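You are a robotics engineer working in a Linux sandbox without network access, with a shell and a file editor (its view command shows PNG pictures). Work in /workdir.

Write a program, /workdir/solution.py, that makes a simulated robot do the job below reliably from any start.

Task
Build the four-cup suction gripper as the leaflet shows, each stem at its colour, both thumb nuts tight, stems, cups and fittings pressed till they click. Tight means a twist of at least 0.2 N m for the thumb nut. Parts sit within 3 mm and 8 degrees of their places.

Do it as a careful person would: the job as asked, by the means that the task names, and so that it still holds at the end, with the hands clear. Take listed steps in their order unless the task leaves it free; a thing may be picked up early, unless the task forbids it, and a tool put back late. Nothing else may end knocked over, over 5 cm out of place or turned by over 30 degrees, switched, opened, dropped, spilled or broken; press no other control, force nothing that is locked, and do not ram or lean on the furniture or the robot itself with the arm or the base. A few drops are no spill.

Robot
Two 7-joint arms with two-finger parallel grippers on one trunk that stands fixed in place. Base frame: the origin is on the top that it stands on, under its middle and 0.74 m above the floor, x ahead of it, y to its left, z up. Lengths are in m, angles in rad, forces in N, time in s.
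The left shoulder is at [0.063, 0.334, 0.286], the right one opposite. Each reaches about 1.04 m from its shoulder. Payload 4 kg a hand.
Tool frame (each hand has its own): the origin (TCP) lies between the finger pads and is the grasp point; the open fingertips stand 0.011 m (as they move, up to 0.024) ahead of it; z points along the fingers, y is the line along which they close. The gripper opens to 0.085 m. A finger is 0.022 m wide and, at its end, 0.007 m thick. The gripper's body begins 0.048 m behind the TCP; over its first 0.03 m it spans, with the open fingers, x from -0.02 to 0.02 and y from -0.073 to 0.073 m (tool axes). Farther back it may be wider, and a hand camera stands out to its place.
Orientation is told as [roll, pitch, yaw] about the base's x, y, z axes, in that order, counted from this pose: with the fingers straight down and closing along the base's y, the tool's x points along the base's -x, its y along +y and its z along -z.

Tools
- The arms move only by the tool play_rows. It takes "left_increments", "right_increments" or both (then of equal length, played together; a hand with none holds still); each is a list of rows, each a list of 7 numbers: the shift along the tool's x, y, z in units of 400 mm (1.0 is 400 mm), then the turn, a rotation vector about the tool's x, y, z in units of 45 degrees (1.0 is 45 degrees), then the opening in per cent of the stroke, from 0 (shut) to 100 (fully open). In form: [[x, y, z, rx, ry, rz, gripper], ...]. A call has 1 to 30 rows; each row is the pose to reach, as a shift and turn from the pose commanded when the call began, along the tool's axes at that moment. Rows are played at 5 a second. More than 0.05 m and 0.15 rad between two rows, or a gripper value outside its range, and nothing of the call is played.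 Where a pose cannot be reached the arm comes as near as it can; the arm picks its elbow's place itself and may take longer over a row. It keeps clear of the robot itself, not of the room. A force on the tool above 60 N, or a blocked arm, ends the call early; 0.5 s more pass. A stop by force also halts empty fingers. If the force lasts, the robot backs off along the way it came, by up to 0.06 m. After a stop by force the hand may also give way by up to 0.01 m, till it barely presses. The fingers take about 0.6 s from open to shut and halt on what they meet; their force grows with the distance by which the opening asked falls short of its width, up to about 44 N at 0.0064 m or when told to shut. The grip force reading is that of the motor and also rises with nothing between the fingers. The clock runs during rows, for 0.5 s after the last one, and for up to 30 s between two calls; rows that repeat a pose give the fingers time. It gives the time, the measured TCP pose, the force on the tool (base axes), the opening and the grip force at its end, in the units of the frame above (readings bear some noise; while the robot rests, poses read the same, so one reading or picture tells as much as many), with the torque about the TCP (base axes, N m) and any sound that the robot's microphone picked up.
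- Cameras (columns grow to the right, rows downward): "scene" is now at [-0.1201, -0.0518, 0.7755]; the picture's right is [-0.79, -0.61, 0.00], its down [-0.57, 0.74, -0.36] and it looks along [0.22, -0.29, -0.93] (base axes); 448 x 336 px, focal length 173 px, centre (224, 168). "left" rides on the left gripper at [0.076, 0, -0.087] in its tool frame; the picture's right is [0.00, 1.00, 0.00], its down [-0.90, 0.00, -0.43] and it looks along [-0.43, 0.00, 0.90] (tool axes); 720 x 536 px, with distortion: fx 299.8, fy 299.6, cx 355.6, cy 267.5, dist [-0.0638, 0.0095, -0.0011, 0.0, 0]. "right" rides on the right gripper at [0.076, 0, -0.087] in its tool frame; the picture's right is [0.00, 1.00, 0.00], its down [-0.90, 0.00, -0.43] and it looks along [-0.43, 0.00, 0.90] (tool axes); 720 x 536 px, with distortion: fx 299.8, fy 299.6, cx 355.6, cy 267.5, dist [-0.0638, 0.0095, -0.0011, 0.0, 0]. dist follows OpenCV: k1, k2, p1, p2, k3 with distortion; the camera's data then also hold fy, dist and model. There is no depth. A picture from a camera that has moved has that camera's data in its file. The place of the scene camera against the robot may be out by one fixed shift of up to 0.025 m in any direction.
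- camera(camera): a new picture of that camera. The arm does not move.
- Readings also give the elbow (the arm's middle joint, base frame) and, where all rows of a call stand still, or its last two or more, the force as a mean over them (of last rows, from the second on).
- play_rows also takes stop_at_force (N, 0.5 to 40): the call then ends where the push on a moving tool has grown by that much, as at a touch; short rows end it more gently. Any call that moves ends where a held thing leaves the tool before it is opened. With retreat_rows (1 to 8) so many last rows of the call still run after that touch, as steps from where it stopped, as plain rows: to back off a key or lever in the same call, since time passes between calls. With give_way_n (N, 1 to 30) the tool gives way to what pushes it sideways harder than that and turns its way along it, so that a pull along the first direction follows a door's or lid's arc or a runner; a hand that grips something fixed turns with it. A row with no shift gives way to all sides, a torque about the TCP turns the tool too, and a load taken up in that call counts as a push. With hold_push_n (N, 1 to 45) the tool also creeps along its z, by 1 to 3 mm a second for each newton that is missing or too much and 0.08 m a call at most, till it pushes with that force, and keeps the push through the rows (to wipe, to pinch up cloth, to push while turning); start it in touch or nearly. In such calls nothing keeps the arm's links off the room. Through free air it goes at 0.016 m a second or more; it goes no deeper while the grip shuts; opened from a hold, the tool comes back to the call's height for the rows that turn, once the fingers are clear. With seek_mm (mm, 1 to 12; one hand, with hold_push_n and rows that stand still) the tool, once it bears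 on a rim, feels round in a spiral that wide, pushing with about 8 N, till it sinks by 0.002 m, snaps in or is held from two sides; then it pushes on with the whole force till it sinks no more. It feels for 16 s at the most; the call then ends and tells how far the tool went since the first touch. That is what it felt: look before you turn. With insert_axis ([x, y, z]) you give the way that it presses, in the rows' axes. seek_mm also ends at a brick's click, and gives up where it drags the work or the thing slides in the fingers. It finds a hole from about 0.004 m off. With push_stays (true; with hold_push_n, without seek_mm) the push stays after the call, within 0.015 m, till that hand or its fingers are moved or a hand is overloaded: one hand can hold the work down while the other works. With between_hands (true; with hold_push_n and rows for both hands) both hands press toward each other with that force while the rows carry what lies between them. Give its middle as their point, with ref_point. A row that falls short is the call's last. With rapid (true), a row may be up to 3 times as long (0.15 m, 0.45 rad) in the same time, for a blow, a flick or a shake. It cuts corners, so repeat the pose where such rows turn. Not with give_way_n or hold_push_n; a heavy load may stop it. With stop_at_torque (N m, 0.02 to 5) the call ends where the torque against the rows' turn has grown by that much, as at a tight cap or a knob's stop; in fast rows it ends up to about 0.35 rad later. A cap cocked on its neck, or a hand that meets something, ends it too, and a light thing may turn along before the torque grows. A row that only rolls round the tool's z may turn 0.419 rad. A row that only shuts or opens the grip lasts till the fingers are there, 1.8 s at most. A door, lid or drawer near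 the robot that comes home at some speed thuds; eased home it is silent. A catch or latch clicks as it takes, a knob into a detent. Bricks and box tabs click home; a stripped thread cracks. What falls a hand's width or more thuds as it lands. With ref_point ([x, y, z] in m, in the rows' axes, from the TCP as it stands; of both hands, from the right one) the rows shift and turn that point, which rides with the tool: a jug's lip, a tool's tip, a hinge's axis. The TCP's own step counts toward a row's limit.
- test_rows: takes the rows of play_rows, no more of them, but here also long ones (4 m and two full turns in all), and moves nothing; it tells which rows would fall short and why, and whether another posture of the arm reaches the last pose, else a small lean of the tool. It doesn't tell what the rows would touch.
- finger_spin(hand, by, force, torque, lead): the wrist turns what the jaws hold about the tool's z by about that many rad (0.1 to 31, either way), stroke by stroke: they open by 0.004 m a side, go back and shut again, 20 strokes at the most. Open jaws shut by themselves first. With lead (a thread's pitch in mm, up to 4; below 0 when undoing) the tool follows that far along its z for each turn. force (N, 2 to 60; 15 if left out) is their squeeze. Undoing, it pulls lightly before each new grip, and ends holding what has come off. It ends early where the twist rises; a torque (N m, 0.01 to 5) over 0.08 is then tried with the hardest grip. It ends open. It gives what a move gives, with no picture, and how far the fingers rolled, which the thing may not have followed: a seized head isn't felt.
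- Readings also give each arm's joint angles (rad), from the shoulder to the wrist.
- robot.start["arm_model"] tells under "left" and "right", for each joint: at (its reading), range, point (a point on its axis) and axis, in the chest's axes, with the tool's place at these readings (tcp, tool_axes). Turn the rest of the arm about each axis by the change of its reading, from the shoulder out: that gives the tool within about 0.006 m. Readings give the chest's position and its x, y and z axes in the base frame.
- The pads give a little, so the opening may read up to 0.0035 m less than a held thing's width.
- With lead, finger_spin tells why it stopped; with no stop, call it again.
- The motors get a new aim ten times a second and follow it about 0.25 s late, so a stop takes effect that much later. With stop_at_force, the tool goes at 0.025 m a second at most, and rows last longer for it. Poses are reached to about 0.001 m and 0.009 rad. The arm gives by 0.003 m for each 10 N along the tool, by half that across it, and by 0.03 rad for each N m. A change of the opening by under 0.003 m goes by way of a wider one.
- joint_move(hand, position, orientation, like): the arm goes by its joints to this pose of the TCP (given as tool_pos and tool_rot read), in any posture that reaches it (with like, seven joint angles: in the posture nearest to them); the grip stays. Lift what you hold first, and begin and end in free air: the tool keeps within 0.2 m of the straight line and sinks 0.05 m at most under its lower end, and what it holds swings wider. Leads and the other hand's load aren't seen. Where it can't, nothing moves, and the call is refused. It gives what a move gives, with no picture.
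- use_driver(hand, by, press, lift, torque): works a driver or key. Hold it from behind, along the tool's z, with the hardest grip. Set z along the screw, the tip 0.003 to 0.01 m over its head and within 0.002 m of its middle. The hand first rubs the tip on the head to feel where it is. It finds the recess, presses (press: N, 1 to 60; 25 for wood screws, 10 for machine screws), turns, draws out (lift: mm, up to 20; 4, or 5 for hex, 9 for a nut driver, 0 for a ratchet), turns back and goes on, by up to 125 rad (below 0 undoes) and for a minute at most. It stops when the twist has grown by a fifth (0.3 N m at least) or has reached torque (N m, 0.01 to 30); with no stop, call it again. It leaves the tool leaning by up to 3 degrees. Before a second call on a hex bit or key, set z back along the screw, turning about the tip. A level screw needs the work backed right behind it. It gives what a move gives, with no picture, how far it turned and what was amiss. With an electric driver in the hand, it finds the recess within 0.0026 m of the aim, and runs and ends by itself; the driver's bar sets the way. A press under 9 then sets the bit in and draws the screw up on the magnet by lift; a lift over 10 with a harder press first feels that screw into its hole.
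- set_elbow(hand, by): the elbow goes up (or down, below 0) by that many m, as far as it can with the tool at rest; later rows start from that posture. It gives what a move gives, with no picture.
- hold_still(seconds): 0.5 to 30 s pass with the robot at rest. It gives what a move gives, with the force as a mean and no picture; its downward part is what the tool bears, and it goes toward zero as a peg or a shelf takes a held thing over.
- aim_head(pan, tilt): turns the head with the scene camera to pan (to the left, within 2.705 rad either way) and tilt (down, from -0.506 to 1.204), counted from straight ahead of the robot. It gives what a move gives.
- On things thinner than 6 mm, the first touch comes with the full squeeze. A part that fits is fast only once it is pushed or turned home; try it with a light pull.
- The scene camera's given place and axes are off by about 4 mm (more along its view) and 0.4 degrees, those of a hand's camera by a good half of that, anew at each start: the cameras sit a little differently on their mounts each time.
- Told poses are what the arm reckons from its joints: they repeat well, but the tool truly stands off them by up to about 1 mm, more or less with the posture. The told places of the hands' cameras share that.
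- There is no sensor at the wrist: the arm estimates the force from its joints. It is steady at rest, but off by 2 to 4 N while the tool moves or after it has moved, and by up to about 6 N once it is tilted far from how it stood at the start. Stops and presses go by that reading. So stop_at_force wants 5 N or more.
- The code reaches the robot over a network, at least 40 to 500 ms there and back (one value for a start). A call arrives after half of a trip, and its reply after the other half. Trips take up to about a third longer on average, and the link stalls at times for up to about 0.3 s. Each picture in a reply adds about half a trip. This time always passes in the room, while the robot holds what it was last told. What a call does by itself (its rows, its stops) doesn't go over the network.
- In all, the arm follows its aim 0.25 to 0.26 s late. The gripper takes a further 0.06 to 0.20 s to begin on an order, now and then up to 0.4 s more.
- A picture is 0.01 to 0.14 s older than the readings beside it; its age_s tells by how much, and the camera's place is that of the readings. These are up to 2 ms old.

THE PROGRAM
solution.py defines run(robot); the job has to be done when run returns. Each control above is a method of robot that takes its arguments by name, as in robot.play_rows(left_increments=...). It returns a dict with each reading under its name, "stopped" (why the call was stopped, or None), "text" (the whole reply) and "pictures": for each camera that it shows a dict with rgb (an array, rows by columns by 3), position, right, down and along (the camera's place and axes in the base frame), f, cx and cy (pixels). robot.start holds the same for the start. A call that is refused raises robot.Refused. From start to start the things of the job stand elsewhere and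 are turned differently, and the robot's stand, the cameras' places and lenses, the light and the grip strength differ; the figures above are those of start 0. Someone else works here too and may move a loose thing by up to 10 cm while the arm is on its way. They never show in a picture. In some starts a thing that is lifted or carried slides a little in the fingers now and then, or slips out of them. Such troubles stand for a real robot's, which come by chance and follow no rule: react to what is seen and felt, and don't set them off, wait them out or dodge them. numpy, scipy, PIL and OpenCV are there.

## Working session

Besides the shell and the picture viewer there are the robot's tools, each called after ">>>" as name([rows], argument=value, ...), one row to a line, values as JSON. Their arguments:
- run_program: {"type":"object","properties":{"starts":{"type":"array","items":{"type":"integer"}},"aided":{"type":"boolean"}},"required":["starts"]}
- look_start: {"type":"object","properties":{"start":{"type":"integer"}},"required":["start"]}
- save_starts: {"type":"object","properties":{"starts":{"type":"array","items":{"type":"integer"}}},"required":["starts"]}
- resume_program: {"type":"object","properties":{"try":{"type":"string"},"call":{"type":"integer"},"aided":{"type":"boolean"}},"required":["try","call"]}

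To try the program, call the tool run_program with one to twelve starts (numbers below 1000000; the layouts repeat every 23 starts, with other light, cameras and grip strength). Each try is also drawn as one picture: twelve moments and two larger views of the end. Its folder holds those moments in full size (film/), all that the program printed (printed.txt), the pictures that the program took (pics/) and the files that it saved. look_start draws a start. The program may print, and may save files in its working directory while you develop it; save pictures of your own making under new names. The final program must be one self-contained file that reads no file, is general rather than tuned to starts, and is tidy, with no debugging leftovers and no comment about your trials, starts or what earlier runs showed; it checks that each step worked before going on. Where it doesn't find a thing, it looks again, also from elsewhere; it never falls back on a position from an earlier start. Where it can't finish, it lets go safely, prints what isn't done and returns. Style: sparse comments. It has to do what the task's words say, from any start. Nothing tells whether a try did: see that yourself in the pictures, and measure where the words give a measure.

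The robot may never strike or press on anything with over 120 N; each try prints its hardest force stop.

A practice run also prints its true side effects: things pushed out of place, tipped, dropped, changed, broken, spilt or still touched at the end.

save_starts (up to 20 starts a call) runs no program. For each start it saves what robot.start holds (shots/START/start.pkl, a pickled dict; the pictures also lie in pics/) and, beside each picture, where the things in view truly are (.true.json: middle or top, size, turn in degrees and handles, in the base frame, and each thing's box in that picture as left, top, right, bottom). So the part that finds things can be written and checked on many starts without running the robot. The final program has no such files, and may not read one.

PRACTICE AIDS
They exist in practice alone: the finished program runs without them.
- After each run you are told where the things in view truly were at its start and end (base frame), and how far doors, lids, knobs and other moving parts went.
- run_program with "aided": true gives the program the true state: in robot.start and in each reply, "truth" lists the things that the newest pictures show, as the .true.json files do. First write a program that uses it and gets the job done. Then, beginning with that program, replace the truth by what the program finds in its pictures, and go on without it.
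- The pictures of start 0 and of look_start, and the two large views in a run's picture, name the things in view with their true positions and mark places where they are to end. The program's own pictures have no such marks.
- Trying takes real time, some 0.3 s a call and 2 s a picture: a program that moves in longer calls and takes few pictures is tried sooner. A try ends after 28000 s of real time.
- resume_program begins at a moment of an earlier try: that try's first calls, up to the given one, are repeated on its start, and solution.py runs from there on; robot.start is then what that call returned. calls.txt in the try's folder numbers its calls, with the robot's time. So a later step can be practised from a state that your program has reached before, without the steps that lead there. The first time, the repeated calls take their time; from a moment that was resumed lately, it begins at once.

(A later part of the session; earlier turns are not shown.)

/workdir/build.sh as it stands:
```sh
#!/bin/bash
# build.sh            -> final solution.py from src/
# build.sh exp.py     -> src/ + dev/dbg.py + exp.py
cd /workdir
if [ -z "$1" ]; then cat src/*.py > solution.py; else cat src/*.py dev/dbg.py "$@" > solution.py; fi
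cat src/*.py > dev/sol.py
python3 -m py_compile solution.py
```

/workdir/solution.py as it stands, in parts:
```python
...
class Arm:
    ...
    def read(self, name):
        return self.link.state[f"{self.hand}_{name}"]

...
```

```bash
cd /workdir && cat src/d_kit.py src/g_room.py
```

```text
# ---------------------------------------------------------------- the kit (mm; x runs from AIR IN to EXHAUST)

PORTS = (-96, -32, 32, 96)
STUDS = (-64, 64)
AIR_IN, EXHAUST = -128, 128
FLANGE_TOP, BODY_TOP, GASKET_TOP, PLATE_TOP = 8, 34, 38, 48
STUD_STEP, THREAD_TOP, STUD_TOP, BARB_TOP = 49, 54, 61, 92.5
BODY_WIDTH, POCKET_DEPTH = 54, 14
BOARD_TOP, RACK_TOP = 8, 20
SPIGOT, CUP_HEIGHT, THREAD_PITCH = 9, 34, 1
MARK_Y = -18


def body_shape():
    shape = Shape().box(284, BODY_WIDTH, 0, BODY_TOP, "pale").box(283, 103, 0, FLANGE_TOP, "", spacing=8.2)
    for x in PORTS:
        shape.ring(10, BODY_TOP, x)
    for x in (AIR_IN, EXHAUST):
        shape.ring(5.25, BODY_TOP, x)
    for x in STUDS:
        shape.turned([(3, BODY_TOP), (3, STUD_TOP - 1)], x=x).ring(3, STUD_TOP - 1, x)
    return shape


def board_shape(racks, pegs=()):
    shape = Shape().box(260, 240, 0, BOARD_TOP, "slate", spacing=8.2)
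    for length, width, x, y in racks:
        shape.box(length, width, BOARD_TOP, RACK_TOP, "pale", x, y, spacing=8.2)
    for x in pegs:
        shape.box(5, 5, BOARD_TOP, RACK_TOP, "", x, 8, spacing=8.2)
    return shape


def sheet_shape(thickness, port_radius, colour):
    shape = Shape().box(228, 52, 0, thickness, colour)
    for x in (0, *PORTS):
        shape.ring(port_radius, thickness, x)
    for x in STUDS:
        shape.ring(3.4, thickness, x)
    return shape


def plate_shape():
    shape = sheet_shape(10, 5.1, "dark")
    for x in PORTS:
        shape.box(25.3, 12.3, 9, 10.2, "vivid", x, MARK_Y, spacing=2.3)
    return shape


def round_shape(sections, rings):
    shape = Shape()
    for colour, profile in sections:
        shape.turned(profile, colour)
    for radius, z in rings:
        shape.ring(radius, z)
    return shape


@dataclass(frozen=True, eq=False)
class Kind:
    name: str
    shape: Shape
    width: float    # where the fingers hold it
    tips: float     # height of the fingertips over its foot
    stands: float   # height of its foot in the kit,
    entry: float    # where it meets the rim of its place,
    lowered: float  # where the hand has brought it in far enough,
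    seated: float   # and in the finished gripper
    soft: bool = False
    steady: float = 0.0  # the lean in degrees from which it surely rights itself
    sure: float = 0.38   # the merit that nothing else in a picture reaches


def fitting(name, sections, rings, width, tips, surface):
    spigot = ("brass", [(4, 0), (4.8, 0.9), (4.8, SPIGOT + 0.4)])
    seated = surface - SPIGOT + 0.7
    return Kind(name, round_shape([spigot] + sections, [(4.8, 0.7)] + rings), width, tips,
                RACK_TOP - SPIGOT, surface, seated + 1.5, seated)


BODY = body_shape()
COLUMN = Shape().turned([(52, 198), (52, 200)])
SHEET_BOARD = board_shape([(10, 142, x, 47) for x in (-80, 80)])
RACK_BOARD = board_shape([(180, 24, 0, -65), (220, 24, 0, 80)], pegs=(-90, -30, 30, 90))
PLUG = Kind("filter plug", round_shape(
    [("white", [(8, 0), (8.9, 0.8), (8.9, 13.2), (8, 14)])], [(8.9, 0.7), (8.9, 13.3)]),
    18, 6.5, BOARD_TOP, BODY_TOP, BODY_TOP - 5.5, BODY_TOP - POCKET_DEPTH, steady=30, sure=0.52)
GASKET = Kind("gasket", sheet_shape(4, 5.95, "orange"), 52, -3, RACK_TOP, STUD_TOP, BODY_TOP + 4.5, BODY_TOP,
              soft=True, sure=0.55)
PLATE = Kind("port plate", plate_shape(), 52, 0.5, RACK_TOP, STUD_TOP, GASKET_TOP + 1.5, GASKET_TOP + 0.4, sure=0.5)
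NUT = Kind("thumb nut", round_shape(
    [("brass", [(6.4, 0), (6.4, 4), (12.1, 4), (12.1, 15)])], [(3.3, 0), (6.4, 0), (12.1, 4.2), (12.1, 14.9), (3.5, 15)]),
    25, 4, BOARD_TOP, STUD_TOP, THREAD_TOP + 0.5, PLATE_TOP, steady=18)
COUPLER = fitting(
    "hose coupler",
    [("brass", [(8.6, 9), (8.6, 16)]), ("pale", [(8, 15.6), (8, 37.5)]), ("orange", [(7.5, 37.1), (7.5, 39.5)])],
    [(8, 16), (7.5, 39.5), (4, 39.5)], 16, 26, BODY_TOP)
SENSOR = fitting(
    "vacuum sensor", [("purple", [(10.3, 9), (10.3, 32.5)]), ("pale", [(3.8, 32.1), (3.8, 34.6)])],
    [(10.3, 9.2), (10.3, 32.5), (3.8, 34.6)], 21, 16, PLATE_TOP)
SILENCER = fitting(
    "brass silencer", [("brass", [(8.6, 9), (8.6, 15), (7.8, 15), (6.2, 42.2)])], [(6.2, 42.2)], 14.5, 26, BODY_TOP)
STEMS = {colour: fitting(
    f"{colour} stem", [(colour, [(7.9, 9), (7.9, 44.4)]), ("brass", [(3.4, 44), (3.4, 52)])],
    [(7.9, 9.3), (7.9, 44.4), (3.4, 52)], 16, 31, PLATE_TOP) for colour in ("red", "yellow", "green", "blue")}
CUP = Kind("bellows cup", round_shape(
    [("teal", [(8.2, 0), (8.2, 11), (13.3, 16), (10, 20), (14.3, 24), (11, 27.5), (17, CUP_HEIGHT)])],
    [(8.2, 0), (13.3, 16), (14.3, 24), (17, CUP_HEIGHT)]),
    34, 12, BOARD_TOP, BARB_TOP, BARB_TOP - 4, BARB_TOP - 8, soft=True, steady=8)
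FITTINGS = (COUPLER, SENSOR, SILENCER, *STEMS.values())


# ---------------------------------------------------------------- room for the hand

MAP_CORNER, MAP_CELLS = np.array([-0.05, -1.05]), np.array([620, 1500])
MARGINS = (1, 3, 6, 10)
STEEPEST_LEAN = 56 * DEG


class Relief:
    """A height map, in cells of a millimetre, of the things on the table."""

    def __init__(self, things):
        points = np.concatenate([np.zeros((1, 3))] + [apply(pose, shape.skin) for shape, pose in things])
        points = points[np.argsort(points[:, 2])]
        heights = np.zeros(MAP_CELLS, np.float32)
        heights[self.cells(points)] = points[:, 2].clip(0)
        self.maps = {0: cv2.morphologyEx(heights, cv2.MORPH_CLOSE, np.ones((3, 3)))}

    @staticmethod
    def cells(points):
        index = ((points[..., :2] - MAP_CORNER) / MM).round().astype(int).clip(0, MAP_CELLS - 1)
        return index[..., 0], index[..., 1]

    def heights(self, points, margin=0):
        if margin not in self.maps:
            disc = cv2.getStructuringElement(cv2.MORPH_ELLIPSE, (2 * margin + 1,) * 2)
            self.maps[margin] = cv2.dilate(self.maps[0], disc)
        return self.maps[margin][self.cells(points)]

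    def gaps(self, poses, cloud, margin):
        """For each pose of the cloud: how far it is above whatever lies within the margin (mm) of it."""
        gaps = []
        for batch in np.array_split(poses, len(poses) // 300 + 1):
            points = cloud @ batch[:, :3, :3].transpose(0, 2, 1) + batch[:, None, :3, 3]
            gaps.append((points[..., 2] - self.heights(points, margin)).min(1))
        return np.concatenate(gaps)

    def elbow_room(self, tools, width):
        """For each tool pose: how many of the margins are free round fingers that hold this width (mm)."""
        room = np.zeros(len(tools), int)
        for passed, margin in enumerate(MARGINS):
            index = np.flatnonzero(room == passed)
            room[index] += self.gaps(tools[index], hand_cloud(width, width + 7), margin) > 0.4 * MM
        return room


def block(low, high, counts):
    points = np.array(list(itertools.product(*map(np.linspace, low, high, counts))))
    return points[(np.isclose(points, low) | np.isclose(points, high)).any(1)]


@lru_cache(None)
def hand_cloud(shut, opened):
    """Points on the hand in the tool frame, its fingers swept between two openings (mm)."""
    finger = block((-11, 0, 0), (11, 1, 42), (7, 4, 13))
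    outer = opened / 2 + np.interp(finger[:, 2], (3, 15, 42), (7.3, 14, 16))
    finger = np.c_[finger[:, 0], shut / 2 + finger[:, 1] * (outer - shut / 2), finger[:, 2]]
    knuckles = block((-20, -1, 44), (20, 1, 110), (7, 13, 9))
    knuckles[:, 1] *= np.interp(knuckles[:, 2], (44, 80), (opened / 2 + 31, 75))
    tip = finger_reach(shut * MM) / MM
    fingers = np.r_[finger, finger * (1, -1, 1), knuckles] * (1, 1, -1) + (0, 0, tip)
    camera = block((45, -22, -112), (92, 22, -80), (6, 6, 4))
    wrist = block((-42, -42, -280), (42, 42, -85), (6, 6, 12))
    return np.r_[fingers, camera, wrist] * MM


@dataclass(eq=False)
class Hold:
    """How a part sits in the hand: its pose in the tool frame, and its width (mm) between the pads."""
    pose: np.ndarray
    width: float
    flaw: float = 0.0

    @property
    def askew(self):
        return np.pi - tilt_of(self.pose)


def hold_at(point, width, depth, angle=0.0, side=0.0, flaw=0.0):
    """The hold that has a point of the part at a depth between the fingers, its axis turned about the pads' normal."""
    pads = frame((side * MM, 0, finger_reach(width * MM) - depth * MM), (0, np.pi + angle, 0))
    return Hold(pads @ frame(-np.array(point) * MM), width, flaw)


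def usual_hold(kind):
    return hold_at((0, 0, kind.tips), kind.width, 0)


@lru_cache(None)
def other_holds(kind):
    """The holds that keep a part securely, for when it does not stand free and upright."""
    shape = kind.shape
    if not shape.round:
        return [hold_at((x, 0, tips), kind.width, 0, angle, flaw=abs(x) / 60 + abs(angle) + tips / 12)
                for x in range(-84, 85, 12) for angle in (0, -0.3, 0.3)
                for tips in (-3, -1, 0.7, 3, 5) if tips < shape.middle[2] / MM]
    holds, middle = [], shape.middle / MM
    skin = shape.skin[shape.skin[:, 1] >= 0] / MM - middle
    spine = skin[(skin[:, 1] == 0) & (skin[:, 0] > 0)]
    for side, depth in itertools.product(range(-16, 17, 4 if middle[2] > 10 else 2), range(-12, 27, 2)):
        for angle in np.arange(-180, 180, 10) * DEG:
            turn = frame((side, 0, -depth), (0, np.pi + angle, 0))
            skin_in, spine_in = (np.minimum(11 - abs(p[:, 0]), -p[:, 2]) for p in (apply(turn, skin), apply(turn, spine * UP)))
            half = skin[skin_in > -2, 1].max(initial=0)
            touch = (spine[:, 0] > half - 0.5) & (spine_in > 0)
            if half > 6 and spine_in[touch].max(initial=0) > 2.9:
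                flaw = (0.4 * ramp(spine_in[touch].max(), 8, 3) + 0.2 * ramp(np.ptp(spine[touch, 2]), 12, 0)
                        + abs(spine[touch, 2].mean()) / 60)
                holds.append(hold_at(middle, round(2 * half), depth, angle, side, flaw))
        bite = min(11 - abs(side), depth)
        if bite > 2.9 and not kind.soft:
            ends = hold_at((0, 0, 0), round(2 * middle[2]), depth, 0, side, 0.2 + 0.5 * ramp(bite, 8, 3))
            holds += [Hold(ends.pose @ frame(rotvec=(sign * np.pi / 2, 0, 0)) @ frame(-shape.middle), ends.width, ends.flaw)
                      for sign in (1, -1)]
    return holds


def same_poses(kind, pose, taking=False):
    """The poses that count as the same for this kind of part; a hand can take any sheet from either side."""
    if kind.shape.round:
        turns = np.arctan2(pose[2, 1], pose[2, 0] + 1e-9) + np.arange(0, 360, 15) * DEG
    else:
        turns = (0, np.pi) if kind is GASKET or taking else (0,)
    return np.array([pose @ flat(0, 0, 0, turn) for turn in turns])


def strain(arm, tools):
    """How awkward each tool pose is; infinite where it is out of the question."""
    lean = np.arccos(-tools[:, 2, 2].clip(-1, 1))
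    possible = arm.reaches(tools) & (lean < STEEPEST_LEAN) & (abs(tools[:, 2, 1]) < 0.6)
    return np.where(possible, 0.4 * lean + abs(tools[:, 2, 1]) + 0.06 * arm.posture(tools)[3] ** 2, np.inf)


def stance(arm, relief, hold, places, like=None):
    """The handiest tool pose that holds a part at one of the places, or None."""
    tools = places @ inverse(hold.pose)
    cost = strain(arm, tools)
    if like is not None:
        cost += 0.3 * (1 - tools[:, :3, 1] @ like[:3, 1])
    tools, cost = tools[cost < np.inf], cost[cost < np.inf]
    room = relief.elbow_room(tools, hold.width)
    return tools[np.where(room > 0, cost - 0.3 * room, np.inf).argmin()] if room.any() else None


def plan_grasp(arm, relief, kind, pose, seats, failed):
    """The tool pose and width to take a part with: if it can be, one that needs no second grip to reach the seats."""
    def more_grips(hold):
        if hold.askew < STEEPEST_LEAN and stance(arm, relief, hold, seats) is not None:
            return 0
        if hold.askew > STEEPEST_LEAN + kind.steady * DEG:
            return 2.5 if hold.askew < 138 * DEG else 4
        hand = apply(inverse(hold.pose), hand_cloud(hold.width, hold.width + 7))
        leaning = same_poses(kind, frame(rotvec=(0, kind.steady * DEG, 0)))[:, 2, :3].T
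        return 1 if ((hand @ leaning).min(0) - (kind.shape.hull @ leaning).min(0)).max() > -1.5 * MM else 2.5

    def tried(tools):
        return sum(ramp(np.linalg.norm((tools - tool)[..., :3, :] * (1, 1, 1, 30), axis=(-2, -1)), 1.0, 0.3) for tool in failed)

    places = same_poses(kind, pose, True)
    if tilt_of(pose) < 12 * DEG:
        tool = stance(arm, relief, usual_hold(kind), places, tool_at((0, 0, 0), np.pi))
        if tool is not None and tried(tool) < 1.5:
            return tool, kind.width
    if kind is PLUG:
        places = np.r_[places, same_poses(kind, turned_over(pose, kind.shape))]
    holds = other_holds(kind)
    tools = np.concatenate([places @ inverse(hold.pose) for hold in holds])
    which = np.repeat(np.arange(len(holds)), len(places))
    widths, flaws = np.array([(hold.width, hold.flaw) for hold in holds])[which].T
    cost = strain(arm, tools) + flaws + tried(tools)
    for width in set(widths):
        index = np.flatnonzero((cost < np.inf) & (widths == width))
        cost[index] += np.array((np.inf, 0.7, 0.3, 0.1, 0))[relief.elbow_room(tools[index], width)]
    for number in set(which[cost < np.inf]):
        cost[which == number] += 0.7 * more_grips(holds[number])
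    if cost.min() == np.inf:
        raise Mishap("there is no room for the fingers")
    return tools[cost.argmin()], widths[cost.argmin()]


def free_spots(arm, relief, size):
    """Level squares of this half size that the hand can reach from all sides, nearest first."""
    spots = np.mgrid[0.16:0.31:0.01, -0.86:0.24:0.01, 0:1].reshape(3, -1).T
    patch = np.mgrid[-size:size:0.006, -size:size:0.006, 0:1].reshape(3, -1).T
    ground = relief.heights(spots[:, None] + patch, 3)
    spots[:, 2] = ground.max(1)
    spots = spots[(np.ptp(ground, axis=1) < MM) & (np.linalg.norm((spots - arm.shoulder)[:, :2], axis=1) > 0.3)
                  & (spots[:, 2] < RACK_TOP * MM)]
    return spots[np.argsort(np.linalg.norm(spots - arm.aim[:3, 3], axis=1) + RANDOM.uniform(0, 0.04, len(spots)))]


def plan_set_down(arm, relief, kind, hold):
    """The tool pose that puts a round part down close by, as nearly upright as it goes, or None."""
    shape = kind.shape
    for tilt in sorted({0, kind.steady / 2, kind.steady, 90, 110, 180}) if shape.round else ():
        for spot in free_spots(arm, relief, 0.026 if tilt < 90 else 0.038)[:120:4]:
            bearing = np.arctan2(*(spot - arm.shoulder)[1::-1])
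            for drop, heading in itertools.product((0, 3) if tilt < 90 else (0, 3, 7), (1.2, -1.2, 1.7, -1.7, 2.2, -2.2)):
                place = flat(0, 0, 0, bearing - np.sign(bearing) * heading) @ frame(rotvec=(0, tilt * DEG, 0)) @ frame(-shape.middle)
                place = shifted(place, spot + UP * (drop * MM - apply(place, shape.skin)[:, 2].min()))
                tool = stance(arm, relief, hold, same_poses(kind, place))
                if tool is not None:
                    return tool
    return None
```

```bash
cd /workdir && ./build.sh && wc -l solution.py && grep -n "open(\|pickle\|truth\|import os\|import sys" solution.py; python3 -c "import ast,sys; ast.parse(open('solution.py').read())" && md5sum solution.py && cp solution.py dev/final_a.py
```

```text
1872 solution.py
6e19777c9c4c5b03c0573e369dd37983  solution.py
```

>>> run_program(starts=[100,101,102,103,104,105,106,107,108,109,110,111])

```text
start 100: the program ran to its end; ended at 1112 s after 388 calls; force stops 0; side effects: none; picture: runs/029_start100/film.png
truly, at the start (base frame, m): gripper body middle [0.208, -0.311, 0.03], turned 99.0 degrees; filter plug middle [0.247, -0.725, 0.015], turned -90.0 degrees; filter plug middle [0.29, -0.695, 0.015], turned -90.0 degrees; filter plug middle [0.29, -0.545, 0.015], turned -90.0 degrees; filter plug middle [0.247, -0.515, 0.015], turned -90.0 degrees; gasket middle [0.196, -0.62, 0.022], turned 90.0 degrees; port plate middle [0.114, -0.62, 0.025], turned 90.0 degrees; thumb nut middle [0.248, -0.65, 0.016], turned -90.0 degrees; thumb nut middle [0.248, -0.59, 0.016], turned -90.0 degrees; hose coupler middle [0.267, -0.07, 0.031], turned 90.0 degrees; vacuum sensor middle [0.267, 0.0, 0.029], turned 90.0 degrees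; brass silencer middle [0.267, 0.07, 0.033], turned 90.0 degrees; red cup stem middle [0.122, 0.03, 0.038], turned 90.0 degrees; yellow cup stem middle [0.122, -0.09, 0.038], turned 90.0 degrees; green cup stem middle [0.122, 0.09, 0.038], turned 90.0 degrees; blue cup stem middle [0.122, -0.03, 0.038], turned 90.0 degrees
truly, at the end (base frame, m): gripper body middle [0.223, -0.315, 0.03], turned 98.0 degrees; gasket middle [0.223, -0.315, 0.036], turned 98.0 degrees; port plate middle [0.223, -0.314, 0.043], turned 98.0 degrees; thumb nut middle [0.232, -0.378, 0.056], turned -118.0 degrees; thumb nut middle [0.214, -0.251, 0.056], turned -101.0 degrees; hose coupler middle [0.24, -0.441, 0.046], turned 75.0 degrees; vacuum sensor middle [0.223, -0.314, 0.057], turned 100.0 degrees; brass silencer middle [0.205, -0.188, 0.047], turned 103.0 degrees; red cup stem middle [0.236, -0.409, 0.066], turned 78.0 degrees; yellow cup stem middle [0.228, -0.346, 0.066], turned 171.0 degrees; green cup stem middle [0.219, -0.283, 0.066], turned 170.0 degrees; blue cup stem middle [0.21, -0.219, 0.066], turned 105.0 degrees; bellows cup middle [0.236, -0.409, 0.102], turned -95.0 degrees; bellows cup middle [0.228, -0.346, 0.102], turned -93.0 degrees; bellows cup middle [0.219, -0.283, 0.102], turned -90.0 degrees; bellows cup middle [0.21, -0.219, 0.102], turned -66.0 degrees
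The gripper is built.

start 101: the program ran to its end; ended at 1152 s after 396 calls; force stops 0; side effects: none; picture: runs/029_start101/film.png
truly, at the start (base frame, m): gripper body middle [0.216, -0.304, 0.03], turned 76.0 degrees; filter plug middle [0.224, -0.724, 0.015], turned -95.0 degrees; filter plug middle [0.269, -0.698, 0.015], turned -95.0 degrees; filter plug middle [0.282, -0.549, 0.015], turned -95.0 degrees; filter plug middle [0.242, -0.515, 0.015], turned -95.0 degrees; gasket middle [0.182, -0.615, 0.022], turned 85.0 degrees; port plate middle [0.1, -0.608, 0.025], turned 85.0 degrees; thumb nut middle [0.231, -0.65, 0.016], turned -95.0 degrees; thumb nut middle [0.236, -0.59, 0.016], turned -95.0 degrees; hose coupler middle [0.267, -0.07, 0.031], turned 90.0 degrees; vacuum sensor middle [0.267, 0.0, 0.029], turned 90.0 degrees; brass silencer middle [0.267, 0.07, 0.033], turned 90.0 degrees; red cup stem middle [0.122, 0.03, 0.038], turned 90.0 degrees; yellow cup stem middle [0.122, -0.09, 0.038], turned 90.0 degrees; green cup stem middle [0.122, 0.09, 0.038], turned 90.0 degrees; blue cup stem middle [0.122, -0.03, 0.038], turned 90.0 degrees
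truly, at the end (base frame, m): gripper body middle [0.233, -0.304, 0.03], turned 77.0 degrees; gasket middle [0.233, -0.303, 0.037], turned 77.0 degrees; port plate middle [0.234, -0.304, 0.043], turned 78.0 degrees; thumb nut middle [0.22, -0.366, 0.056], turned -139.0 degrees; thumb nut middle [0.247, -0.241, 0.056], turned -131.0 degrees; hose coupler middle [0.206, -0.429, 0.046], turned 60.0 degrees; vacuum sensor middle [0.234, -0.304, 0.057], turned 71.0 degrees; brass silencer middle [0.261, -0.179, 0.047], turned 83.0 degrees; red cup stem middle [0.213, -0.398, 0.066], turned 62.0 degrees; yellow cup stem middle [0.227, -0.335, 0.066], turned 139.0 degrees; green cup stem middle [0.24, -0.272, 0.066], turned 140.0 degrees; blue cup stem middle [0.254, -0.21, 0.066], turned 84.0 degrees; bellows cup middle [0.213, -0.398, 0.102], turned -123.0 degrees; bellows cup middle [0.227, -0.335, 0.102], turned -113.0 degrees; bellows cup middle [0.24, -0.272, 0.102], turned -114.0 degrees; bellows cup middle [0.254, -0.21, 0.102], turned -105.0 degrees
The gripper is built.

start 102: the program ran to its end; ended at 1256 s after 407 calls; force stops 0; side effects: none; picture: runs/029_start102/film.png
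truly, at the start (base frame, m): gripper body middle [0.22, -0.304, 0.03], turned 86.0 degrees; filter plug middle [0.247, -0.725, 0.015], turned -90.0 degrees; filter plug middle [0.29, -0.695, 0.015], turned -90.0 degrees; filter plug middle [0.29, -0.545, 0.015], turned -90.0 degrees; filter plug middle [0.247, -0.515, 0.015], turned -90.0 degrees; gasket middle [0.196, -0.62, 0.022], turned 90.0 degrees; port plate middle [0.114, -0.62, 0.025], turned 90.0 degrees; thumb nut middle [0.248, -0.65, 0.016], turned -90.0 degrees; thumb nut middle [0.248, -0.59, 0.016], turned -90.0 degrees; hose coupler middle [0.267, -0.07, 0.031], turned 90.0 degrees; vacuum sensor middle [0.267, 0.0, 0.029], turned 90.0 degrees; brass silencer middle [0.267, 0.07, 0.033], turned 90.0 degrees; red cup stem middle [0.122, 0.03, 0.038], turned 90.0 degrees; yellow cup stem middle [0.122, -0.09, 0.038], turned 90.0 degrees; green cup stem middle [0.122, 0.09, 0.038], turned 90.0 degrees; blue cup stem middle [0.122, -0.03, 0.038], turned 90.0 degrees
truly, at the end (base frame, m): gripper body middle [0.237, -0.309, 0.03], turned 87.0 degrees; gasket middle [0.237, -0.308, 0.037], turned 88.0 degrees; port plate middle [0.237, -0.308, 0.043], turned 88.0 degrees; thumb nut middle [0.234, -0.373, 0.056], turned -120.0 degrees; thumb nut middle [0.239, -0.245, 0.056], turned -100.0 degrees; hose coupler middle [0.231, -0.437, 0.046], turned 68.0 degrees; vacuum sensor middle [0.237, -0.308, 0.057], turned 89.0 degrees; brass silencer middle [0.242, -0.181, 0.047], turned 90.0 degrees; red cup stem middle [0.233, -0.404, 0.066], turned 80.0 degrees; yellow cup stem middle [0.235, -0.34, 0.066], turned 156.0 degrees; green cup stem middle [0.238, -0.276, 0.066], turned 160.0 degrees;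 blue cup stem middle [0.24, -0.212, 0.066], turned 86.0 degrees; bellows cup middle [0.233, -0.404, 0.102], turned -108.0 degrees; bellows cup middle [0.235, -0.34, 0.102], turned -100.0 degrees; bellows cup middle [0.238, -0.276, 0.102], turned -101.0 degrees; bellows cup middle [0.24, -0.212, 0.102], turned -85.0 degrees
brass silencer: it slipped out of the fingers; trying again
The gripper is built.

start 103: the program ran to its end; ended at 1274 s after 396 calls; force stops 0; side effects: none; picture: runs/029_start103/film.png
truly, at the start (base frame, m): gripper body middle [0.219, -0.296, 0.03], turned 89.0 degrees; filter plug middle [0.219, -0.723, 0.015], turned -92.0 degrees; filter plug middle [0.263, -0.695, 0.015], turned -92.0 degrees; filter plug middle [0.269, -0.545, 0.015], turned -92.0 degrees; filter plug middle [0.227, -0.513, 0.015], turned -92.0 degrees; gasket middle [0.172, -0.616, 0.022], turned 88.0 degrees; port plate middle [0.09, -0.613, 0.025], turned 88.0 degrees; thumb nut middle [0.223, -0.648, 0.016], turned -92.0 degrees; thumb nut middle [0.225, -0.588, 0.016], turned -92.0 degrees; hose coupler middle [0.267, -0.07, 0.031], turned 90.0 degrees; vacuum sensor middle [0.267, 0.0, 0.029], turned 90.0 degrees; brass silencer middle [0.267, 0.07, 0.033], turned 90.0 degrees; red cup stem middle [0.122, 0.03, 0.038], turned 90.0 degrees; yellow cup stem middle [0.122, -0.09, 0.038], turned 90.0 degrees; green cup stem middle [0.122, 0.09, 0.038], turned 90.0 degrees; blue cup stem middle [0.122, -0.03, 0.038], turned 90.0 degrees
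truly, at the end (base frame, m): gripper body middle [0.234, -0.306, 0.03], turned 89.0 degrees; gasket middle [0.234, -0.306, 0.037], turned 89.0 degrees; port plate middle [0.234, -0.305, 0.043], turned 89.0 degrees; thumb nut middle [0.234, -0.37, 0.056], turned -123.0 degrees; thumb nut middle [0.235, -0.242, 0.056], turned -119.0 degrees; hose coupler middle [0.233, -0.434, 0.046], turned 69.0 degrees; vacuum sensor middle [0.234, -0.305, 0.057], turned 84.0 degrees; brass silencer middle [0.236, -0.178, 0.047], turned 96.0 degrees; red cup stem middle [0.233, -0.401, 0.066], turned 80.0 degrees; yellow cup stem middle [0.234, -0.337, 0.066], turned 157.0 degrees; green cup stem middle [0.234, -0.273, 0.066], turned 149.0 degrees; blue cup stem middle [0.235, -0.209, 0.066], turned 93.0 degrees; bellows cup middle [0.233, -0.401, 0.102], turned -97.0 degrees; bellows cup middle [0.234, -0.337, 0.102], turned -104.0 degrees; bellows cup middle [0.234, -0.273, 0.102], turned -97.0 degrees; bellows cup middle [0.235, -0.209, 0.102], turned -90.0 degrees
something came loose: pressing the red stem again
The gripper is built.

start 104: the program ran to its end; ended at 1191 s after 387 calls; force stops 0; side effects: none; picture: runs/029_start104/film.png
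truly, at the start (base frame, m): gripper body middle [0.183, -0.298, 0.03], turned 95.0 degrees; filter plug middle [0.247, -0.725, 0.015], turned -90.0 degrees; filter plug middle [0.29, -0.695, 0.015], turned -90.0 degrees; filter plug middle [0.29, -0.545, 0.015], turned -90.0 degrees; filter plug middle [0.247, -0.515, 0.015], turned -90.0 degrees; gasket middle [0.196, -0.62, 0.022], turned 90.0 degrees; port plate middle [0.114, -0.62, 0.025], turned 90.0 degrees; thumb nut middle [0.248, -0.65, 0.016], turned -90.0 degrees; thumb nut middle [0.248, -0.59, 0.016], turned -90.0 degrees; hose coupler middle [0.275, -0.055, 0.031], turned 95.0 degrees; vacuum sensor middle [0.269, 0.015, 0.029], turned 95.0 degrees; brass silencer middle [0.262, 0.084, 0.033], turned 95.0 degrees; red cup stem middle [0.121, 0.031, 0.038], turned 95.0 degrees; yellow cup stem middle [0.133, -0.089, 0.038], turned 95.0 degrees; green cup stem middle [0.116, 0.09, 0.038], turned 95.0 degrees; blue cup stem middle [0.127, -0.029, 0.038], turned 95.0 degrees
truly, at the end (base frame, m): gripper body middle [0.2, -0.308, 0.03], turned 93.0 degrees; gasket middle [0.2, -0.308, 0.037], turned 93.0 degrees; port plate middle [0.2, -0.308, 0.043], turned 93.0 degrees; thumb nut middle [0.203, -0.372, 0.056], turned -120.0 degrees; thumb nut middle [0.196, -0.245, 0.056], turned -118.0 degrees; hose coupler middle [0.206, -0.436, 0.046], turned 92.0 degrees; vacuum sensor middle [0.2, -0.308, 0.057], turned 92.0 degrees; brass silencer middle [0.193, -0.181, 0.047], turned 104.0 degrees; red cup stem middle [0.205, -0.404, 0.066], turned 92.0 degrees; yellow cup stem middle [0.201, -0.34, 0.066], turned 174.0 degrees; green cup stem middle [0.198, -0.276, 0.066], turned 171.0 degrees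; blue cup stem middle [0.195, -0.212, 0.066], turned 107.0 degrees; bellows cup middle [0.205, -0.404, 0.102], turned -92.0 degrees; bellows cup middle [0.201, -0.34, 0.102], turned -96.0 degrees; bellows cup middle [0.198, -0.276, 0.102], turned -92.0 degrees; bellows cup middle [0.195, -0.212, 0.102], turned -76.0 degrees
The gripper is built.

start 105: the program ran to its end; ended at 1230 s after 395 calls; force stops 0; side effects: none; picture: runs/029_start105/film.png
truly, at the start (base frame, m): gripper body middle [0.211, -0.315, 0.03], turned 99.0 degrees; filter plug middle [0.242, -0.72, 0.015], turned -88.0 degrees; filter plug middle [0.284, -0.689, 0.015], turned -88.0 degrees; filter plug middle [0.279, -0.539, 0.015], turned -88.0 degrees; filter plug middle [0.235, -0.51, 0.015], turned -88.0 degrees; gasket middle [0.188, -0.617, 0.022], turned 92.0 degrees; port plate middle [0.106, -0.62, 0.025], turned 92.0 degrees; thumb nut middle [0.241, -0.645, 0.016], turned -88.0 degrees; thumb nut middle [0.239, -0.585, 0.016], turned -88.0 degrees; hose coupler middle [0.269, -0.059, 0.031], turned 90.0 degrees; vacuum sensor middle [0.269, 0.011, 0.029], turned 90.0 degrees; brass silencer middle [0.269, 0.081, 0.033], turned 90.0 degrees; red cup stem middle [0.124, 0.04, 0.038], turned 90.0 degrees; yellow cup stem middle [0.124, -0.08, 0.038], turned 90.0 degrees; green cup stem middle [0.124, 0.1, 0.038], turned 90.0 degrees; blue cup stem middle [0.124, -0.02, 0.038], turned 90.0 degrees
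truly, at the end (base frame, m): gripper body middle [0.226, -0.306, 0.03], turned 97.0 degrees; gasket middle [0.227, -0.305, 0.037], turned 97.0 degrees; port plate middle [0.227, -0.305, 0.043], turned 97.0 degrees; thumb nut middle [0.234, -0.369, 0.056], turned -112.0 degrees; thumb nut middle [0.219, -0.242, 0.056], turned -94.0 degrees; hose coupler middle [0.242, -0.433, 0.046], turned 84.0 degrees; vacuum sensor middle [0.227, -0.305, 0.057], turned 96.0 degrees; brass silencer middle [0.211, -0.179, 0.047], turned 104.0 degrees; red cup stem middle [0.238, -0.401, 0.066], turned 89.0 degrees; yellow cup stem middle [0.231, -0.337, 0.066], turned 173.0 degrees; green cup stem middle [0.223, -0.274, 0.066], turned 171.0 degrees; blue cup stem middle [0.216, -0.21, 0.066], turned 99.0 degrees; bellows cup middle [0.238, -0.401, 0.102], turned -104.0 degrees; bellows cup middle [0.231, -0.337, 0.102], turned -101.0 degrees; bellows cup middle [0.223, -0.274, 0.102], turned -92.0 degrees; bellows cup middle [0.216, -0.21, 0.102], turned -74.0 degrees
The gripper is built.

start 106: the program ran to its end; ended at 1158 s after 387 calls; force stops 0; side effects: none; picture: runs/029_start106/film.png
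truly, at the start (base frame, m): gripper body middle [0.194, -0.322, 0.03], turned 100.0 degrees; filter plug middle [0.247, -0.725, 0.015], turned -90.0 degrees; filter plug middle [0.29, -0.695, 0.015], turned -90.0 degrees; filter plug middle [0.29, -0.545, 0.015], turned -90.0 degrees; filter plug middle [0.247, -0.515, 0.015], turned -90.0 degrees; gasket middle [0.196, -0.62, 0.022], turned 90.0 degrees; port plate middle [0.114, -0.62, 0.025], turned 90.0 degrees; thumb nut middle [0.248, -0.65, 0.016], turned -90.0 degrees; thumb nut middle [0.248, -0.59, 0.016], turned -90.0 degrees; hose coupler middle [0.267, -0.07, 0.031], turned 90.0 degrees; vacuum sensor middle [0.267, 0.0, 0.029], turned 90.0 degrees; brass silencer middle [0.267, 0.07, 0.033], turned 90.0 degrees; red cup stem middle [0.122, 0.03, 0.038], turned 90.0 degrees; yellow cup stem middle [0.122, -0.09, 0.038], turned 90.0 degrees; green cup stem middle [0.122, 0.09, 0.038], turned 90.0 degrees; blue cup stem middle [0.122, -0.03, 0.038], turned 90.0 degrees
truly, at the end (base frame, m): gripper body middle [0.213, -0.316, 0.03], turned 98.0 degrees; gasket middle [0.212, -0.315, 0.037], turned 98.0 degrees; port plate middle [0.213, -0.315, 0.043], turned 99.0 degrees; thumb nut middle [0.222, -0.379, 0.056], turned -109.0 degrees; thumb nut middle [0.203, -0.252, 0.056], turned -88.0 degrees; hose coupler middle [0.231, -0.442, 0.046], turned 92.0 degrees; vacuum sensor middle [0.213, -0.315, 0.057], turned 90.0 degrees; brass silencer middle [0.194, -0.189, 0.047], turned 101.0 degrees; red cup stem middle [0.227, -0.41, 0.066], turned 84.0 degrees; yellow cup stem middle [0.218, -0.347, 0.066], turned 166.0 degrees; green cup stem middle [0.208, -0.284, 0.066], turned 165.0 degrees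; blue cup stem middle [0.199, -0.22, 0.066], turned 93.0 degrees; bellows cup middle [0.227, -0.41, 0.102], turned -88.0 degrees; bellows cup middle [0.218, -0.347, 0.102], turned -97.0 degrees; bellows cup middle [0.208, -0.284, 0.102], turned -99.0 degrees; bellows cup middle [0.199, -0.22, 0.102], turned -71.0 degrees
The gripper is built.

start 107: the program ran to its end; ended at 1288 s after 391 calls; force stops 0; side effects: none; picture: runs/029_start107/film.png
truly, at the start (base frame, m): gripper body middle [0.215, -0.313, 0.03], turned 87.0 degrees; filter plug middle [0.239, -0.722, 0.015], turned -91.0 degrees; filter plug middle [0.283, -0.693, 0.015], turned -91.0 degrees; filter plug middle [0.286, -0.543, 0.015], turned -91.0 degrees; filter plug middle [0.243, -0.512, 0.015], turned -91.0 degrees; gasket middle [0.19, -0.616, 0.022], turned 89.0 degrees; port plate middle [0.108, -0.615, 0.025], turned 89.0 degrees; thumb nut middle [0.242, -0.647, 0.016], turned -91.0 degrees; thumb nut middle [0.243, -0.587, 0.016], turned -91.0 degrees; hose coupler middle [0.274, -0.07, 0.031], turned 92.0 degrees; vacuum sensor middle [0.271, 0.0, 0.029], turned 92.0 degrees; green cup stem middle [0.122, 0.083, 0.038], turned 92.0 degrees; bellows cup middle [0.202, -0.093, 0.025], turned -88.0 degrees; bellows cup middle [0.199, -0.033, 0.025], turned -88.0 degrees; bellows cup middle [0.197, 0.027, 0.025], turned -88.0 degrees; bellows cup middle [0.194, 0.086, 0.025], turned -88.0 degrees
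truly, at the end (base frame, m): gripper body middle [0.232, -0.308, 0.03], turned 87.0 degrees; gasket middle [0.232, -0.309, 0.037], turned 87.0 degrees; port plate middle [0.233, -0.308, 0.043], turned 87.0 degrees; thumb nut middle [0.229, -0.372, 0.056], turned -131.0 degrees; thumb nut middle [0.235, -0.244, 0.056], turned -112.0 degrees; hose coupler middle [0.226, -0.436, 0.046], turned 77.0 degrees; vacuum sensor middle [0.233, -0.308, 0.057], turned 86.0 degrees; brass silencer middle [0.238, -0.181, 0.047], turned 88.0 degrees; red cup stem middle [0.228, -0.404, 0.066], turned 77.0 degrees; yellow cup stem middle [0.231, -0.34, 0.066], turned 158.0 degrees; green cup stem middle [0.234, -0.277, 0.066], turned 155.0 degrees; blue cup stem middle [0.237, -0.213, 0.066], turned 98.0 degrees; bellows cup middle [0.228, -0.404, 0.102], turned -108.0 degrees; bellows cup middle [0.231, -0.34, 0.102], turned -107.0 degrees; bellows cup middle [0.234, -0.277, 0.102], turned -103.0 degrees; bellows cup middle [0.237, -0.213, 0.102], turned -75.0 degrees
The gripper is built.

start 108: the program ran to its end; ended at 1158 s after 394 calls; force stops 0; side effects: none; picture: runs/029_start108/film.png
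truly, at the start (base frame, m): gripper body middle [0.184, -0.297, 0.03], turned 94.0 degrees; filter plug middle [0.223, -0.723, 0.015], turned -92.0 degrees; filter plug middle [0.267, -0.695, 0.015], turned -92.0 degrees; filter plug middle [0.274, -0.545, 0.015], turned -92.0 degrees; filter plug middle [0.232, -0.513, 0.015], turned -92.0 degrees; gasket middle [0.177, -0.616, 0.022], turned 88.0 degrees; port plate middle [0.095, -0.612, 0.025], turned 88.0 degrees; thumb nut middle [0.227, -0.648, 0.016], turned -92.0 degrees; thumb nut middle [0.23, -0.588, 0.016], turned -92.0 degrees; hose coupler middle [0.267, -0.07, 0.031], turned 90.0 degrees; vacuum sensor middle [0.267, 0.0, 0.029], turned 90.0 degrees; brass silencer middle [0.267, 0.07, 0.033], turned 90.0 degrees; red cup stem middle [0.122, 0.03, 0.038], turned 90.0 degrees; yellow cup stem middle [0.122, -0.09, 0.038], turned 90.0 degrees; blue cup stem middle [0.122, -0.03, 0.038], turned 90.0 degrees; bellows cup middle [0.194, -0.09, 0.025], turned -90.0 degrees
truly, at the end (base frame, m): gripper body middle [0.196, -0.31, 0.03], turned 92.0 degrees; gasket middle [0.196, -0.31, 0.036], turned 92.0 degrees; port plate middle [0.196, -0.31, 0.043], turned 92.0 degrees; thumb nut middle [0.198, -0.374, 0.056], turned -126.0 degrees; thumb nut middle [0.194, -0.246, 0.056], turned -116.0 degrees; vacuum sensor middle [0.196, -0.31, 0.057], turned 85.0 degrees; brass silencer middle [0.192, -0.182, 0.047], turned 93.0 degrees; red cup stem middle [0.199, -0.406, 0.066], turned 81.0 degrees; yellow cup stem middle [0.197, -0.342, 0.066], turned 159.0 degrees; green cup stem middle [0.195, -0.278, 0.066], turned 151.0 degrees; blue cup stem middle [0.193, -0.214, 0.066], turned 89.0 degrees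; bellows cup middle [0.199, -0.406, 0.102], turned -108.0 degrees; bellows cup middle [0.197, -0.342, 0.102], turned -103.0 degrees; bellows cup middle [0.195, -0.278, 0.102], turned -95.0 degrees; bellows cup middle [0.193, -0.214, 0.102], turned -84.0 degrees; parts board middle [0.202, 0.0, 0.01], turned 90.0 degrees
The gripper is built.

start 109: the program ran to its end; ended at 1311 s after 401 calls; force stops 0; side effects: none; picture: runs/029_start109/film.png
truly, at the start (base frame, m): gripper body middle [0.213, -0.32, 0.03], turned 102.0 degrees; filter plug middle [0.247, -0.725, 0.015], turned -90.0 degrees; filter plug middle [0.29, -0.695, 0.015], turned -90.0 degrees; filter plug middle [0.29, -0.545, 0.015], turned -90.0 degrees; filter plug middle [0.247, -0.515, 0.015], turned -90.0 degrees; gasket middle [0.196, -0.62, 0.022], turned 90.0 degrees; port plate middle [0.114, -0.62, 0.025], turned 90.0 degrees; thumb nut middle [0.248, -0.65, 0.016], turned -90.0 degrees; thumb nut middle [0.248, -0.59, 0.016], turned -90.0 degrees; hose coupler middle [0.278, -0.066, 0.031], turned 94.0 degrees; vacuum sensor middle [0.273, 0.004, 0.029], turned 94.0 degrees; brass silencer middle [0.268, 0.074, 0.033], turned 94.0 degrees; red cup stem middle [0.126, 0.023, 0.038], turned 94.0 degrees; yellow cup stem middle [0.135, -0.097, 0.038], turned 94.0 degrees; green cup stem middle [0.122, 0.083, 0.038], turned 94.0 degrees; blue cup stem middle [0.131, -0.037, 0.038], turned 94.0 degrees
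truly, at the end (base frame, m): gripper body middle [0.228, -0.314, 0.03], turned 100.0 degrees; gasket middle [0.228, -0.313, 0.037], turned 100.0 degrees; port plate middle [0.229, -0.313, 0.043], turned 100.0 degrees; thumb nut middle [0.24, -0.377, 0.056], turned -107.0 degrees; thumb nut middle [0.217, -0.251, 0.056], turned -89.0 degrees; hose coupler middle [0.251, -0.44, 0.046], turned 87.0 degrees; vacuum sensor middle [0.229, -0.313, 0.057], turned 104.0 degrees; brass silencer middle [0.206, -0.188, 0.047], turned 112.0 degrees; red cup stem middle [0.245, -0.407, 0.066], turned 91.0 degrees; yellow cup stem middle [0.234, -0.344, 0.066], turned -180.0 degrees; green cup stem middle [0.223, -0.281, 0.066], turned 172.0 degrees; blue cup stem middle [0.212, -0.218, 0.066], turned 105.0 degrees; bellows cup middle [0.245, -0.407, 0.102], turned -105.0 degrees; bellows cup middle [0.234, -0.344, 0.102], turned -89.0 degrees; bellows cup middle [0.223, -0.281, 0.102], turned -85.0 degrees; bellows cup middle [0.212, -0.218, 0.102], turned -71.0 degrees
port plate: it slipped out of the fingers; trying again
The gripper is built.

start 110: the program ran to its end; ended at 1246 s after 399 calls; force stops 0; side effects: none; picture: runs/029_start110/film.png
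truly, at the start (base frame, m): gripper body middle [0.213, -0.296, 0.03], turned 96.0 degrees; filter plug middle [0.239, -0.721, 0.015], turned -93.0 degrees; filter plug middle [0.283, -0.694, 0.015], turned -93.0 degrees; filter plug middle [0.292, -0.544, 0.015], turned -93.0 degrees; filter plug middle [0.251, -0.512, 0.015], turned -93.0 degrees; gasket middle [0.194, -0.614, 0.022], turned 87.0 degrees; port plate middle [0.112, -0.609, 0.025], turned 87.0 degrees; thumb nut middle [0.244, -0.647, 0.016], turned -93.0 degrees; thumb nut middle [0.247, -0.587, 0.016], turned -93.0 degrees; hose coupler middle [0.27, -0.069, 0.031], turned 85.0 degrees; vacuum sensor middle [0.276, 0.001, 0.029], turned 85.0 degrees; brass silencer middle [0.282, 0.07, 0.033], turned 85.0 degrees; red cup stem middle [0.134, 0.043, 0.038], turned 85.0 degrees; yellow cup stem middle [0.123, -0.076, 0.038], turned 85.0 degrees; green cup stem middle [0.139, 0.103, 0.038], turned 85.0 degrees; blue cup stem middle [0.129, -0.016, 0.038], turned 85.0 degrees
truly, at the end (base frame, m): gripper body middle [0.23, -0.306, 0.03], turned 94.0 degrees; gasket middle [0.229, -0.305, 0.036], turned 94.0 degrees; port plate middle [0.229, -0.305, 0.043], turned 94.0 degrees; thumb nut middle [0.234, -0.37, 0.056], turned -131.0 degrees; thumb nut middle [0.225, -0.242, 0.056], turned -120.0 degrees; hose coupler middle [0.239, -0.434, 0.046], turned 79.0 degrees; vacuum sensor middle [0.229, -0.305, 0.057], turned 85.0 degrees; brass silencer middle [0.22, -0.179, 0.047], turned 97.0 degrees; red cup stem middle [0.236, -0.401, 0.066], turned 83.0 degrees; yellow cup stem middle [0.231, -0.337, 0.066], turned 160.0 degrees; green cup stem middle [0.227, -0.274, 0.066], turned 154.0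 degrees; blue cup stem middle [0.222, -0.21, 0.066], turned 96.0 degrees; bellows cup middle [0.236, -0.401, 0.102], turned -109.0 degrees; bellows cup middle [0.231, -0.337, 0.102], turned -93.0 degrees; bellows cup middle [0.227, -0.274, 0.102], turned -109.0 degrees; bellows cup middle [0.222, -0.21, 0.102], turned -75.0 degrees
The gripper is built.

start 111: the program ran to its end; ended at 1224 s after 416 calls; force stops 0; side effects: none; picture: runs/029_start111/film.png
truly, at the start (base frame, m): gripper body middle [0.196, -0.297, 0.03], turned 95.0 degrees; filter plug middle [0.247, -0.725, 0.015], turned -90.0 degrees; filter plug middle [0.29, -0.695, 0.015], turned -90.0 degrees; filter plug middle [0.29, -0.545, 0.015], turned -90.0 degrees; filter plug middle [0.247, -0.515, 0.015], turned -90.0 degrees; gasket middle [0.196, -0.62, 0.022], turned 90.0 degrees; port plate middle [0.114, -0.62, 0.025], turned 90.0 degrees; thumb nut middle [0.248, -0.65, 0.016], turned -90.0 degrees; thumb nut middle [0.248, -0.59, 0.016], turned -90.0 degrees; hose coupler middle [0.277, -0.056, 0.031], turned 95.0 degrees; vacuum sensor middle [0.271, 0.014, 0.029], turned 95.0 degrees; brass silencer middle [0.265, 0.084, 0.033], turned 95.0 degrees; red cup stem middle [0.124, 0.031, 0.038], turned 95.0 degrees; yellow cup stem middle [0.134, -0.088, 0.038], turned 95.0 degrees; green cup stem middle [0.118, 0.091, 0.038], turned 95.0 degrees; blue cup stem middle [0.129, -0.029, 0.038], turned 95.0 degrees
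truly, at the end (base frame, m): gripper body middle [0.213, -0.308, 0.03], turned 94.0 degrees; gasket middle [0.214, -0.307, 0.037], turned 94.0 degrees; port plate middle [0.213, -0.307, 0.043], turned 94.0 degrees; thumb nut middle [0.218, -0.371, 0.056], turned -116.0 degrees; thumb nut middle [0.209, -0.244, 0.056], turned -109.0 degrees; hose coupler middle [0.222, -0.435, 0.046], turned 91.0 degrees; vacuum sensor middle [0.213, -0.307, 0.057], turned 103.0 degrees; brass silencer middle [0.205, -0.18, 0.047], turned 108.0 degrees; red cup stem middle [0.22, -0.403, 0.066], turned 87.0 degrees; yellow cup stem middle [0.216, -0.339, 0.066], turned 171.0 degrees; green cup stem middle [0.211, -0.275, 0.066], turned 167.0 degrees; blue cup stem middle [0.207, -0.211, 0.066], turned 97.0 degrees; bellows cup middle [0.22, -0.403, 0.102], turned -108.0 degrees; bellows cup middle [0.216, -0.339, 0.102], turned -95.0 degrees; bellows cup middle [0.211, -0.275, 0.102], turned -94.0 degrees; bellows cup middle [0.207, -0.211, 0.102], turned -79.0 degrees
filter plug: it is not where it was; trying again
filter plug: it slipped out of the fingers; trying again
The gripper is built.
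```

```bash
cd /workdir && ls runs/029_start108 runs/029_start108/film && ls runs/029_start108/pics | head -80 | tr '\n' ' ' && sed -n 1,130p runs/029_start108/calls.txt | cut -c1-170
```

```text
runs/029_start108:
calls.txt
film
film.png
pics
printed.txt
solution.py

runs/029_start108/film:
00_0s.png
01_31s.png
02_89s.png
03_146s.png
04_188s.png
05_234s.png
06_294s.png
07_401s.png
08_569s.png
09_795s.png
10_983s.png
11_1158s.png
000_left.json 000_left.png 000_right.json 000_right.png 000_scene.json 000_scene.png 004_right.json 004_right.png 006_right.json 006_right.png 009_right.json 009_right.png 012_right.json 012_right.png 014_right.json 014_right.png 017_right.json 017_right.png 020_right.json 020_right.png 022_right.json 022_right.png 025_right.json 025_right.png 028_right.json 028_right.png 030_right.json 030_right.png 033_right.json 033_right.png 037_left.json 037_left.png 047_right.json 047_right.png 050_right.json 050_right.png 052_right.json 052_right.png 055_right.json 055_right.png 062_right.json 062_right.png 069_right.json 069_right.png 071_right.json 071_right.png 078_right.json 078_right.png 085_right.json 085_right.png 087_right.json 087_right.png 094_right.json 094_right.png 101_right.json 101_right.png 103_right.json 103_right.png 110_right.json 110_right.png 117_right.json 117_right.png 119_right.json 119_right.png 126_right.json 126_right.png 136_right.json 136_right.png 138_right.json 138_right.png 145_right.json 145_right.png 155_right.json 155_right.png 157_right.json 157_right.png 159_right.json 159_right.png 162_right.json 162_right.png 1 3.8 s play_rows
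2 8.8 s play_rows
3 9.0 s camera
4 12.6 s play_rows
5 12.8 s camera
6 16.4 s play_rows
7 16.6 s camera
8 21.9 s play_rows
9 22.2 s camera
10 25.9 s play_rows
11 26.1 s camera
12 30.5 s play_rows
13 30.8 s camera
14 64.1 s play_rows
15 64.3 s camera
16 67.9 s play_rows
17 68.2 s camera
18 71.7 s play_rows
19 72.0 s camera
20 81.1 s play_rows
21 81.4 s camera
22 85.0 s play_rows
23 85.2 s camera
24 88.7 s play_rows
25 89.0 s camera
26 114.6 s play_rows
27 119.8 s play_rows
28 120.1 s camera
29 123.5 s play_rows
30 125.3 s play_rows
31 130.3 s play_rows
32 132.1 s play_rows
33 137.6 s play_rows
34 142.1 s play_rows
35 142.4 s camera
36 145.9 s play_rows
37 146.2 s camera
38 149.7 s play_rows
39 149.9 s camera
40 157.8 s play_rows
41 158.1 s camera
42 159.3 s play_rows
43 161.0 s play_rows
44 162.4 s play_rows
45 164.2 s play_rows
46 168.2 s play_rows
47 168.5 s camera
48 170.4 s play_rows
49 172.3 s play_rows
50 173.5 s play_rows
51 174.7 s play_rows
52 177.8 s play_rows
53 178.1 s camera
54 181.5 s play_rows
55 181.8 s camera
56 183.0 s play_rows
57 184.8 s play_rows
58 185.9 s play_rows
59 187.6 s play_rows
60 191.3 s play_rows
61 191.6 s camera
62 193.5 s play_rows
63 195.9 s play_rows
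64 197.3 s play_rows
65 198.4 s play_rows
66 201.6 s play_rows
67 201.9 s camera
68 205.7 s play_rows
69 206.1 s camera
70 207.3 s play_rows
71 209.1 s play_rows
72 210.2 s play_rows
73 211.9 s play_rows
74 216.2 s play_rows
75 216.4 s camera
76 218.7 s play_rows
77 220.7 s play_rows
78 222.2 s play_rows
79 223.4 s play_rows
80 226.6 s play_rows
81 226.8 s camera
82 230.4 s play_rows
83 230.7 s camera
84 231.9 s play_rows
85 233.7 s play_rows
86 234.9 s play_rows
87 236.6 s play_rows
88 240.7 s play_rows
89 241.0 s camera
90 242.9 s play_rows
91 244.8 s play_rows
92 246.0 s play_rows
93 247.1 s play_rows
94 250.3 s play_rows
95 250.6 s camera
96 255.0 s play_rows
97 255.2 s camera
98 256.4 s play_rows
99 258.2 s play_rows
100 259.8 s play_rows
101 261.3 s play_rows
102 265.6 s play_rows
103 265.9 s camera
104 268.1 s play_rows
105 269.7 s play_rows
106 271.8 s play_rows
107 278.6 s play_rows
108 280.4 s play_rows
109 281.5 s play_rows
110 282.6 s play_rows
111 284.6 s play_rows
112 284.9 s camera
113 288.7 s play_rows
114 289.0 s camera
115 290.2 s play_rows
116 292.1 s play_rows
117 294.0 s play_rows
118 295.7 s play_rows
119 300.2 s play_rows
120 300.5 s camera
121 302.7 s play_rows
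122 304.3 s play_rows
123 306.4 s play_rows
124 313.2 s play_rows
125 314.7 s play_rows
126 315.9 s play_rows
127 317.0 s play_rows
128 319.1 s play_rows
129 319.3 s camera
130 322.9 s play_rows
```

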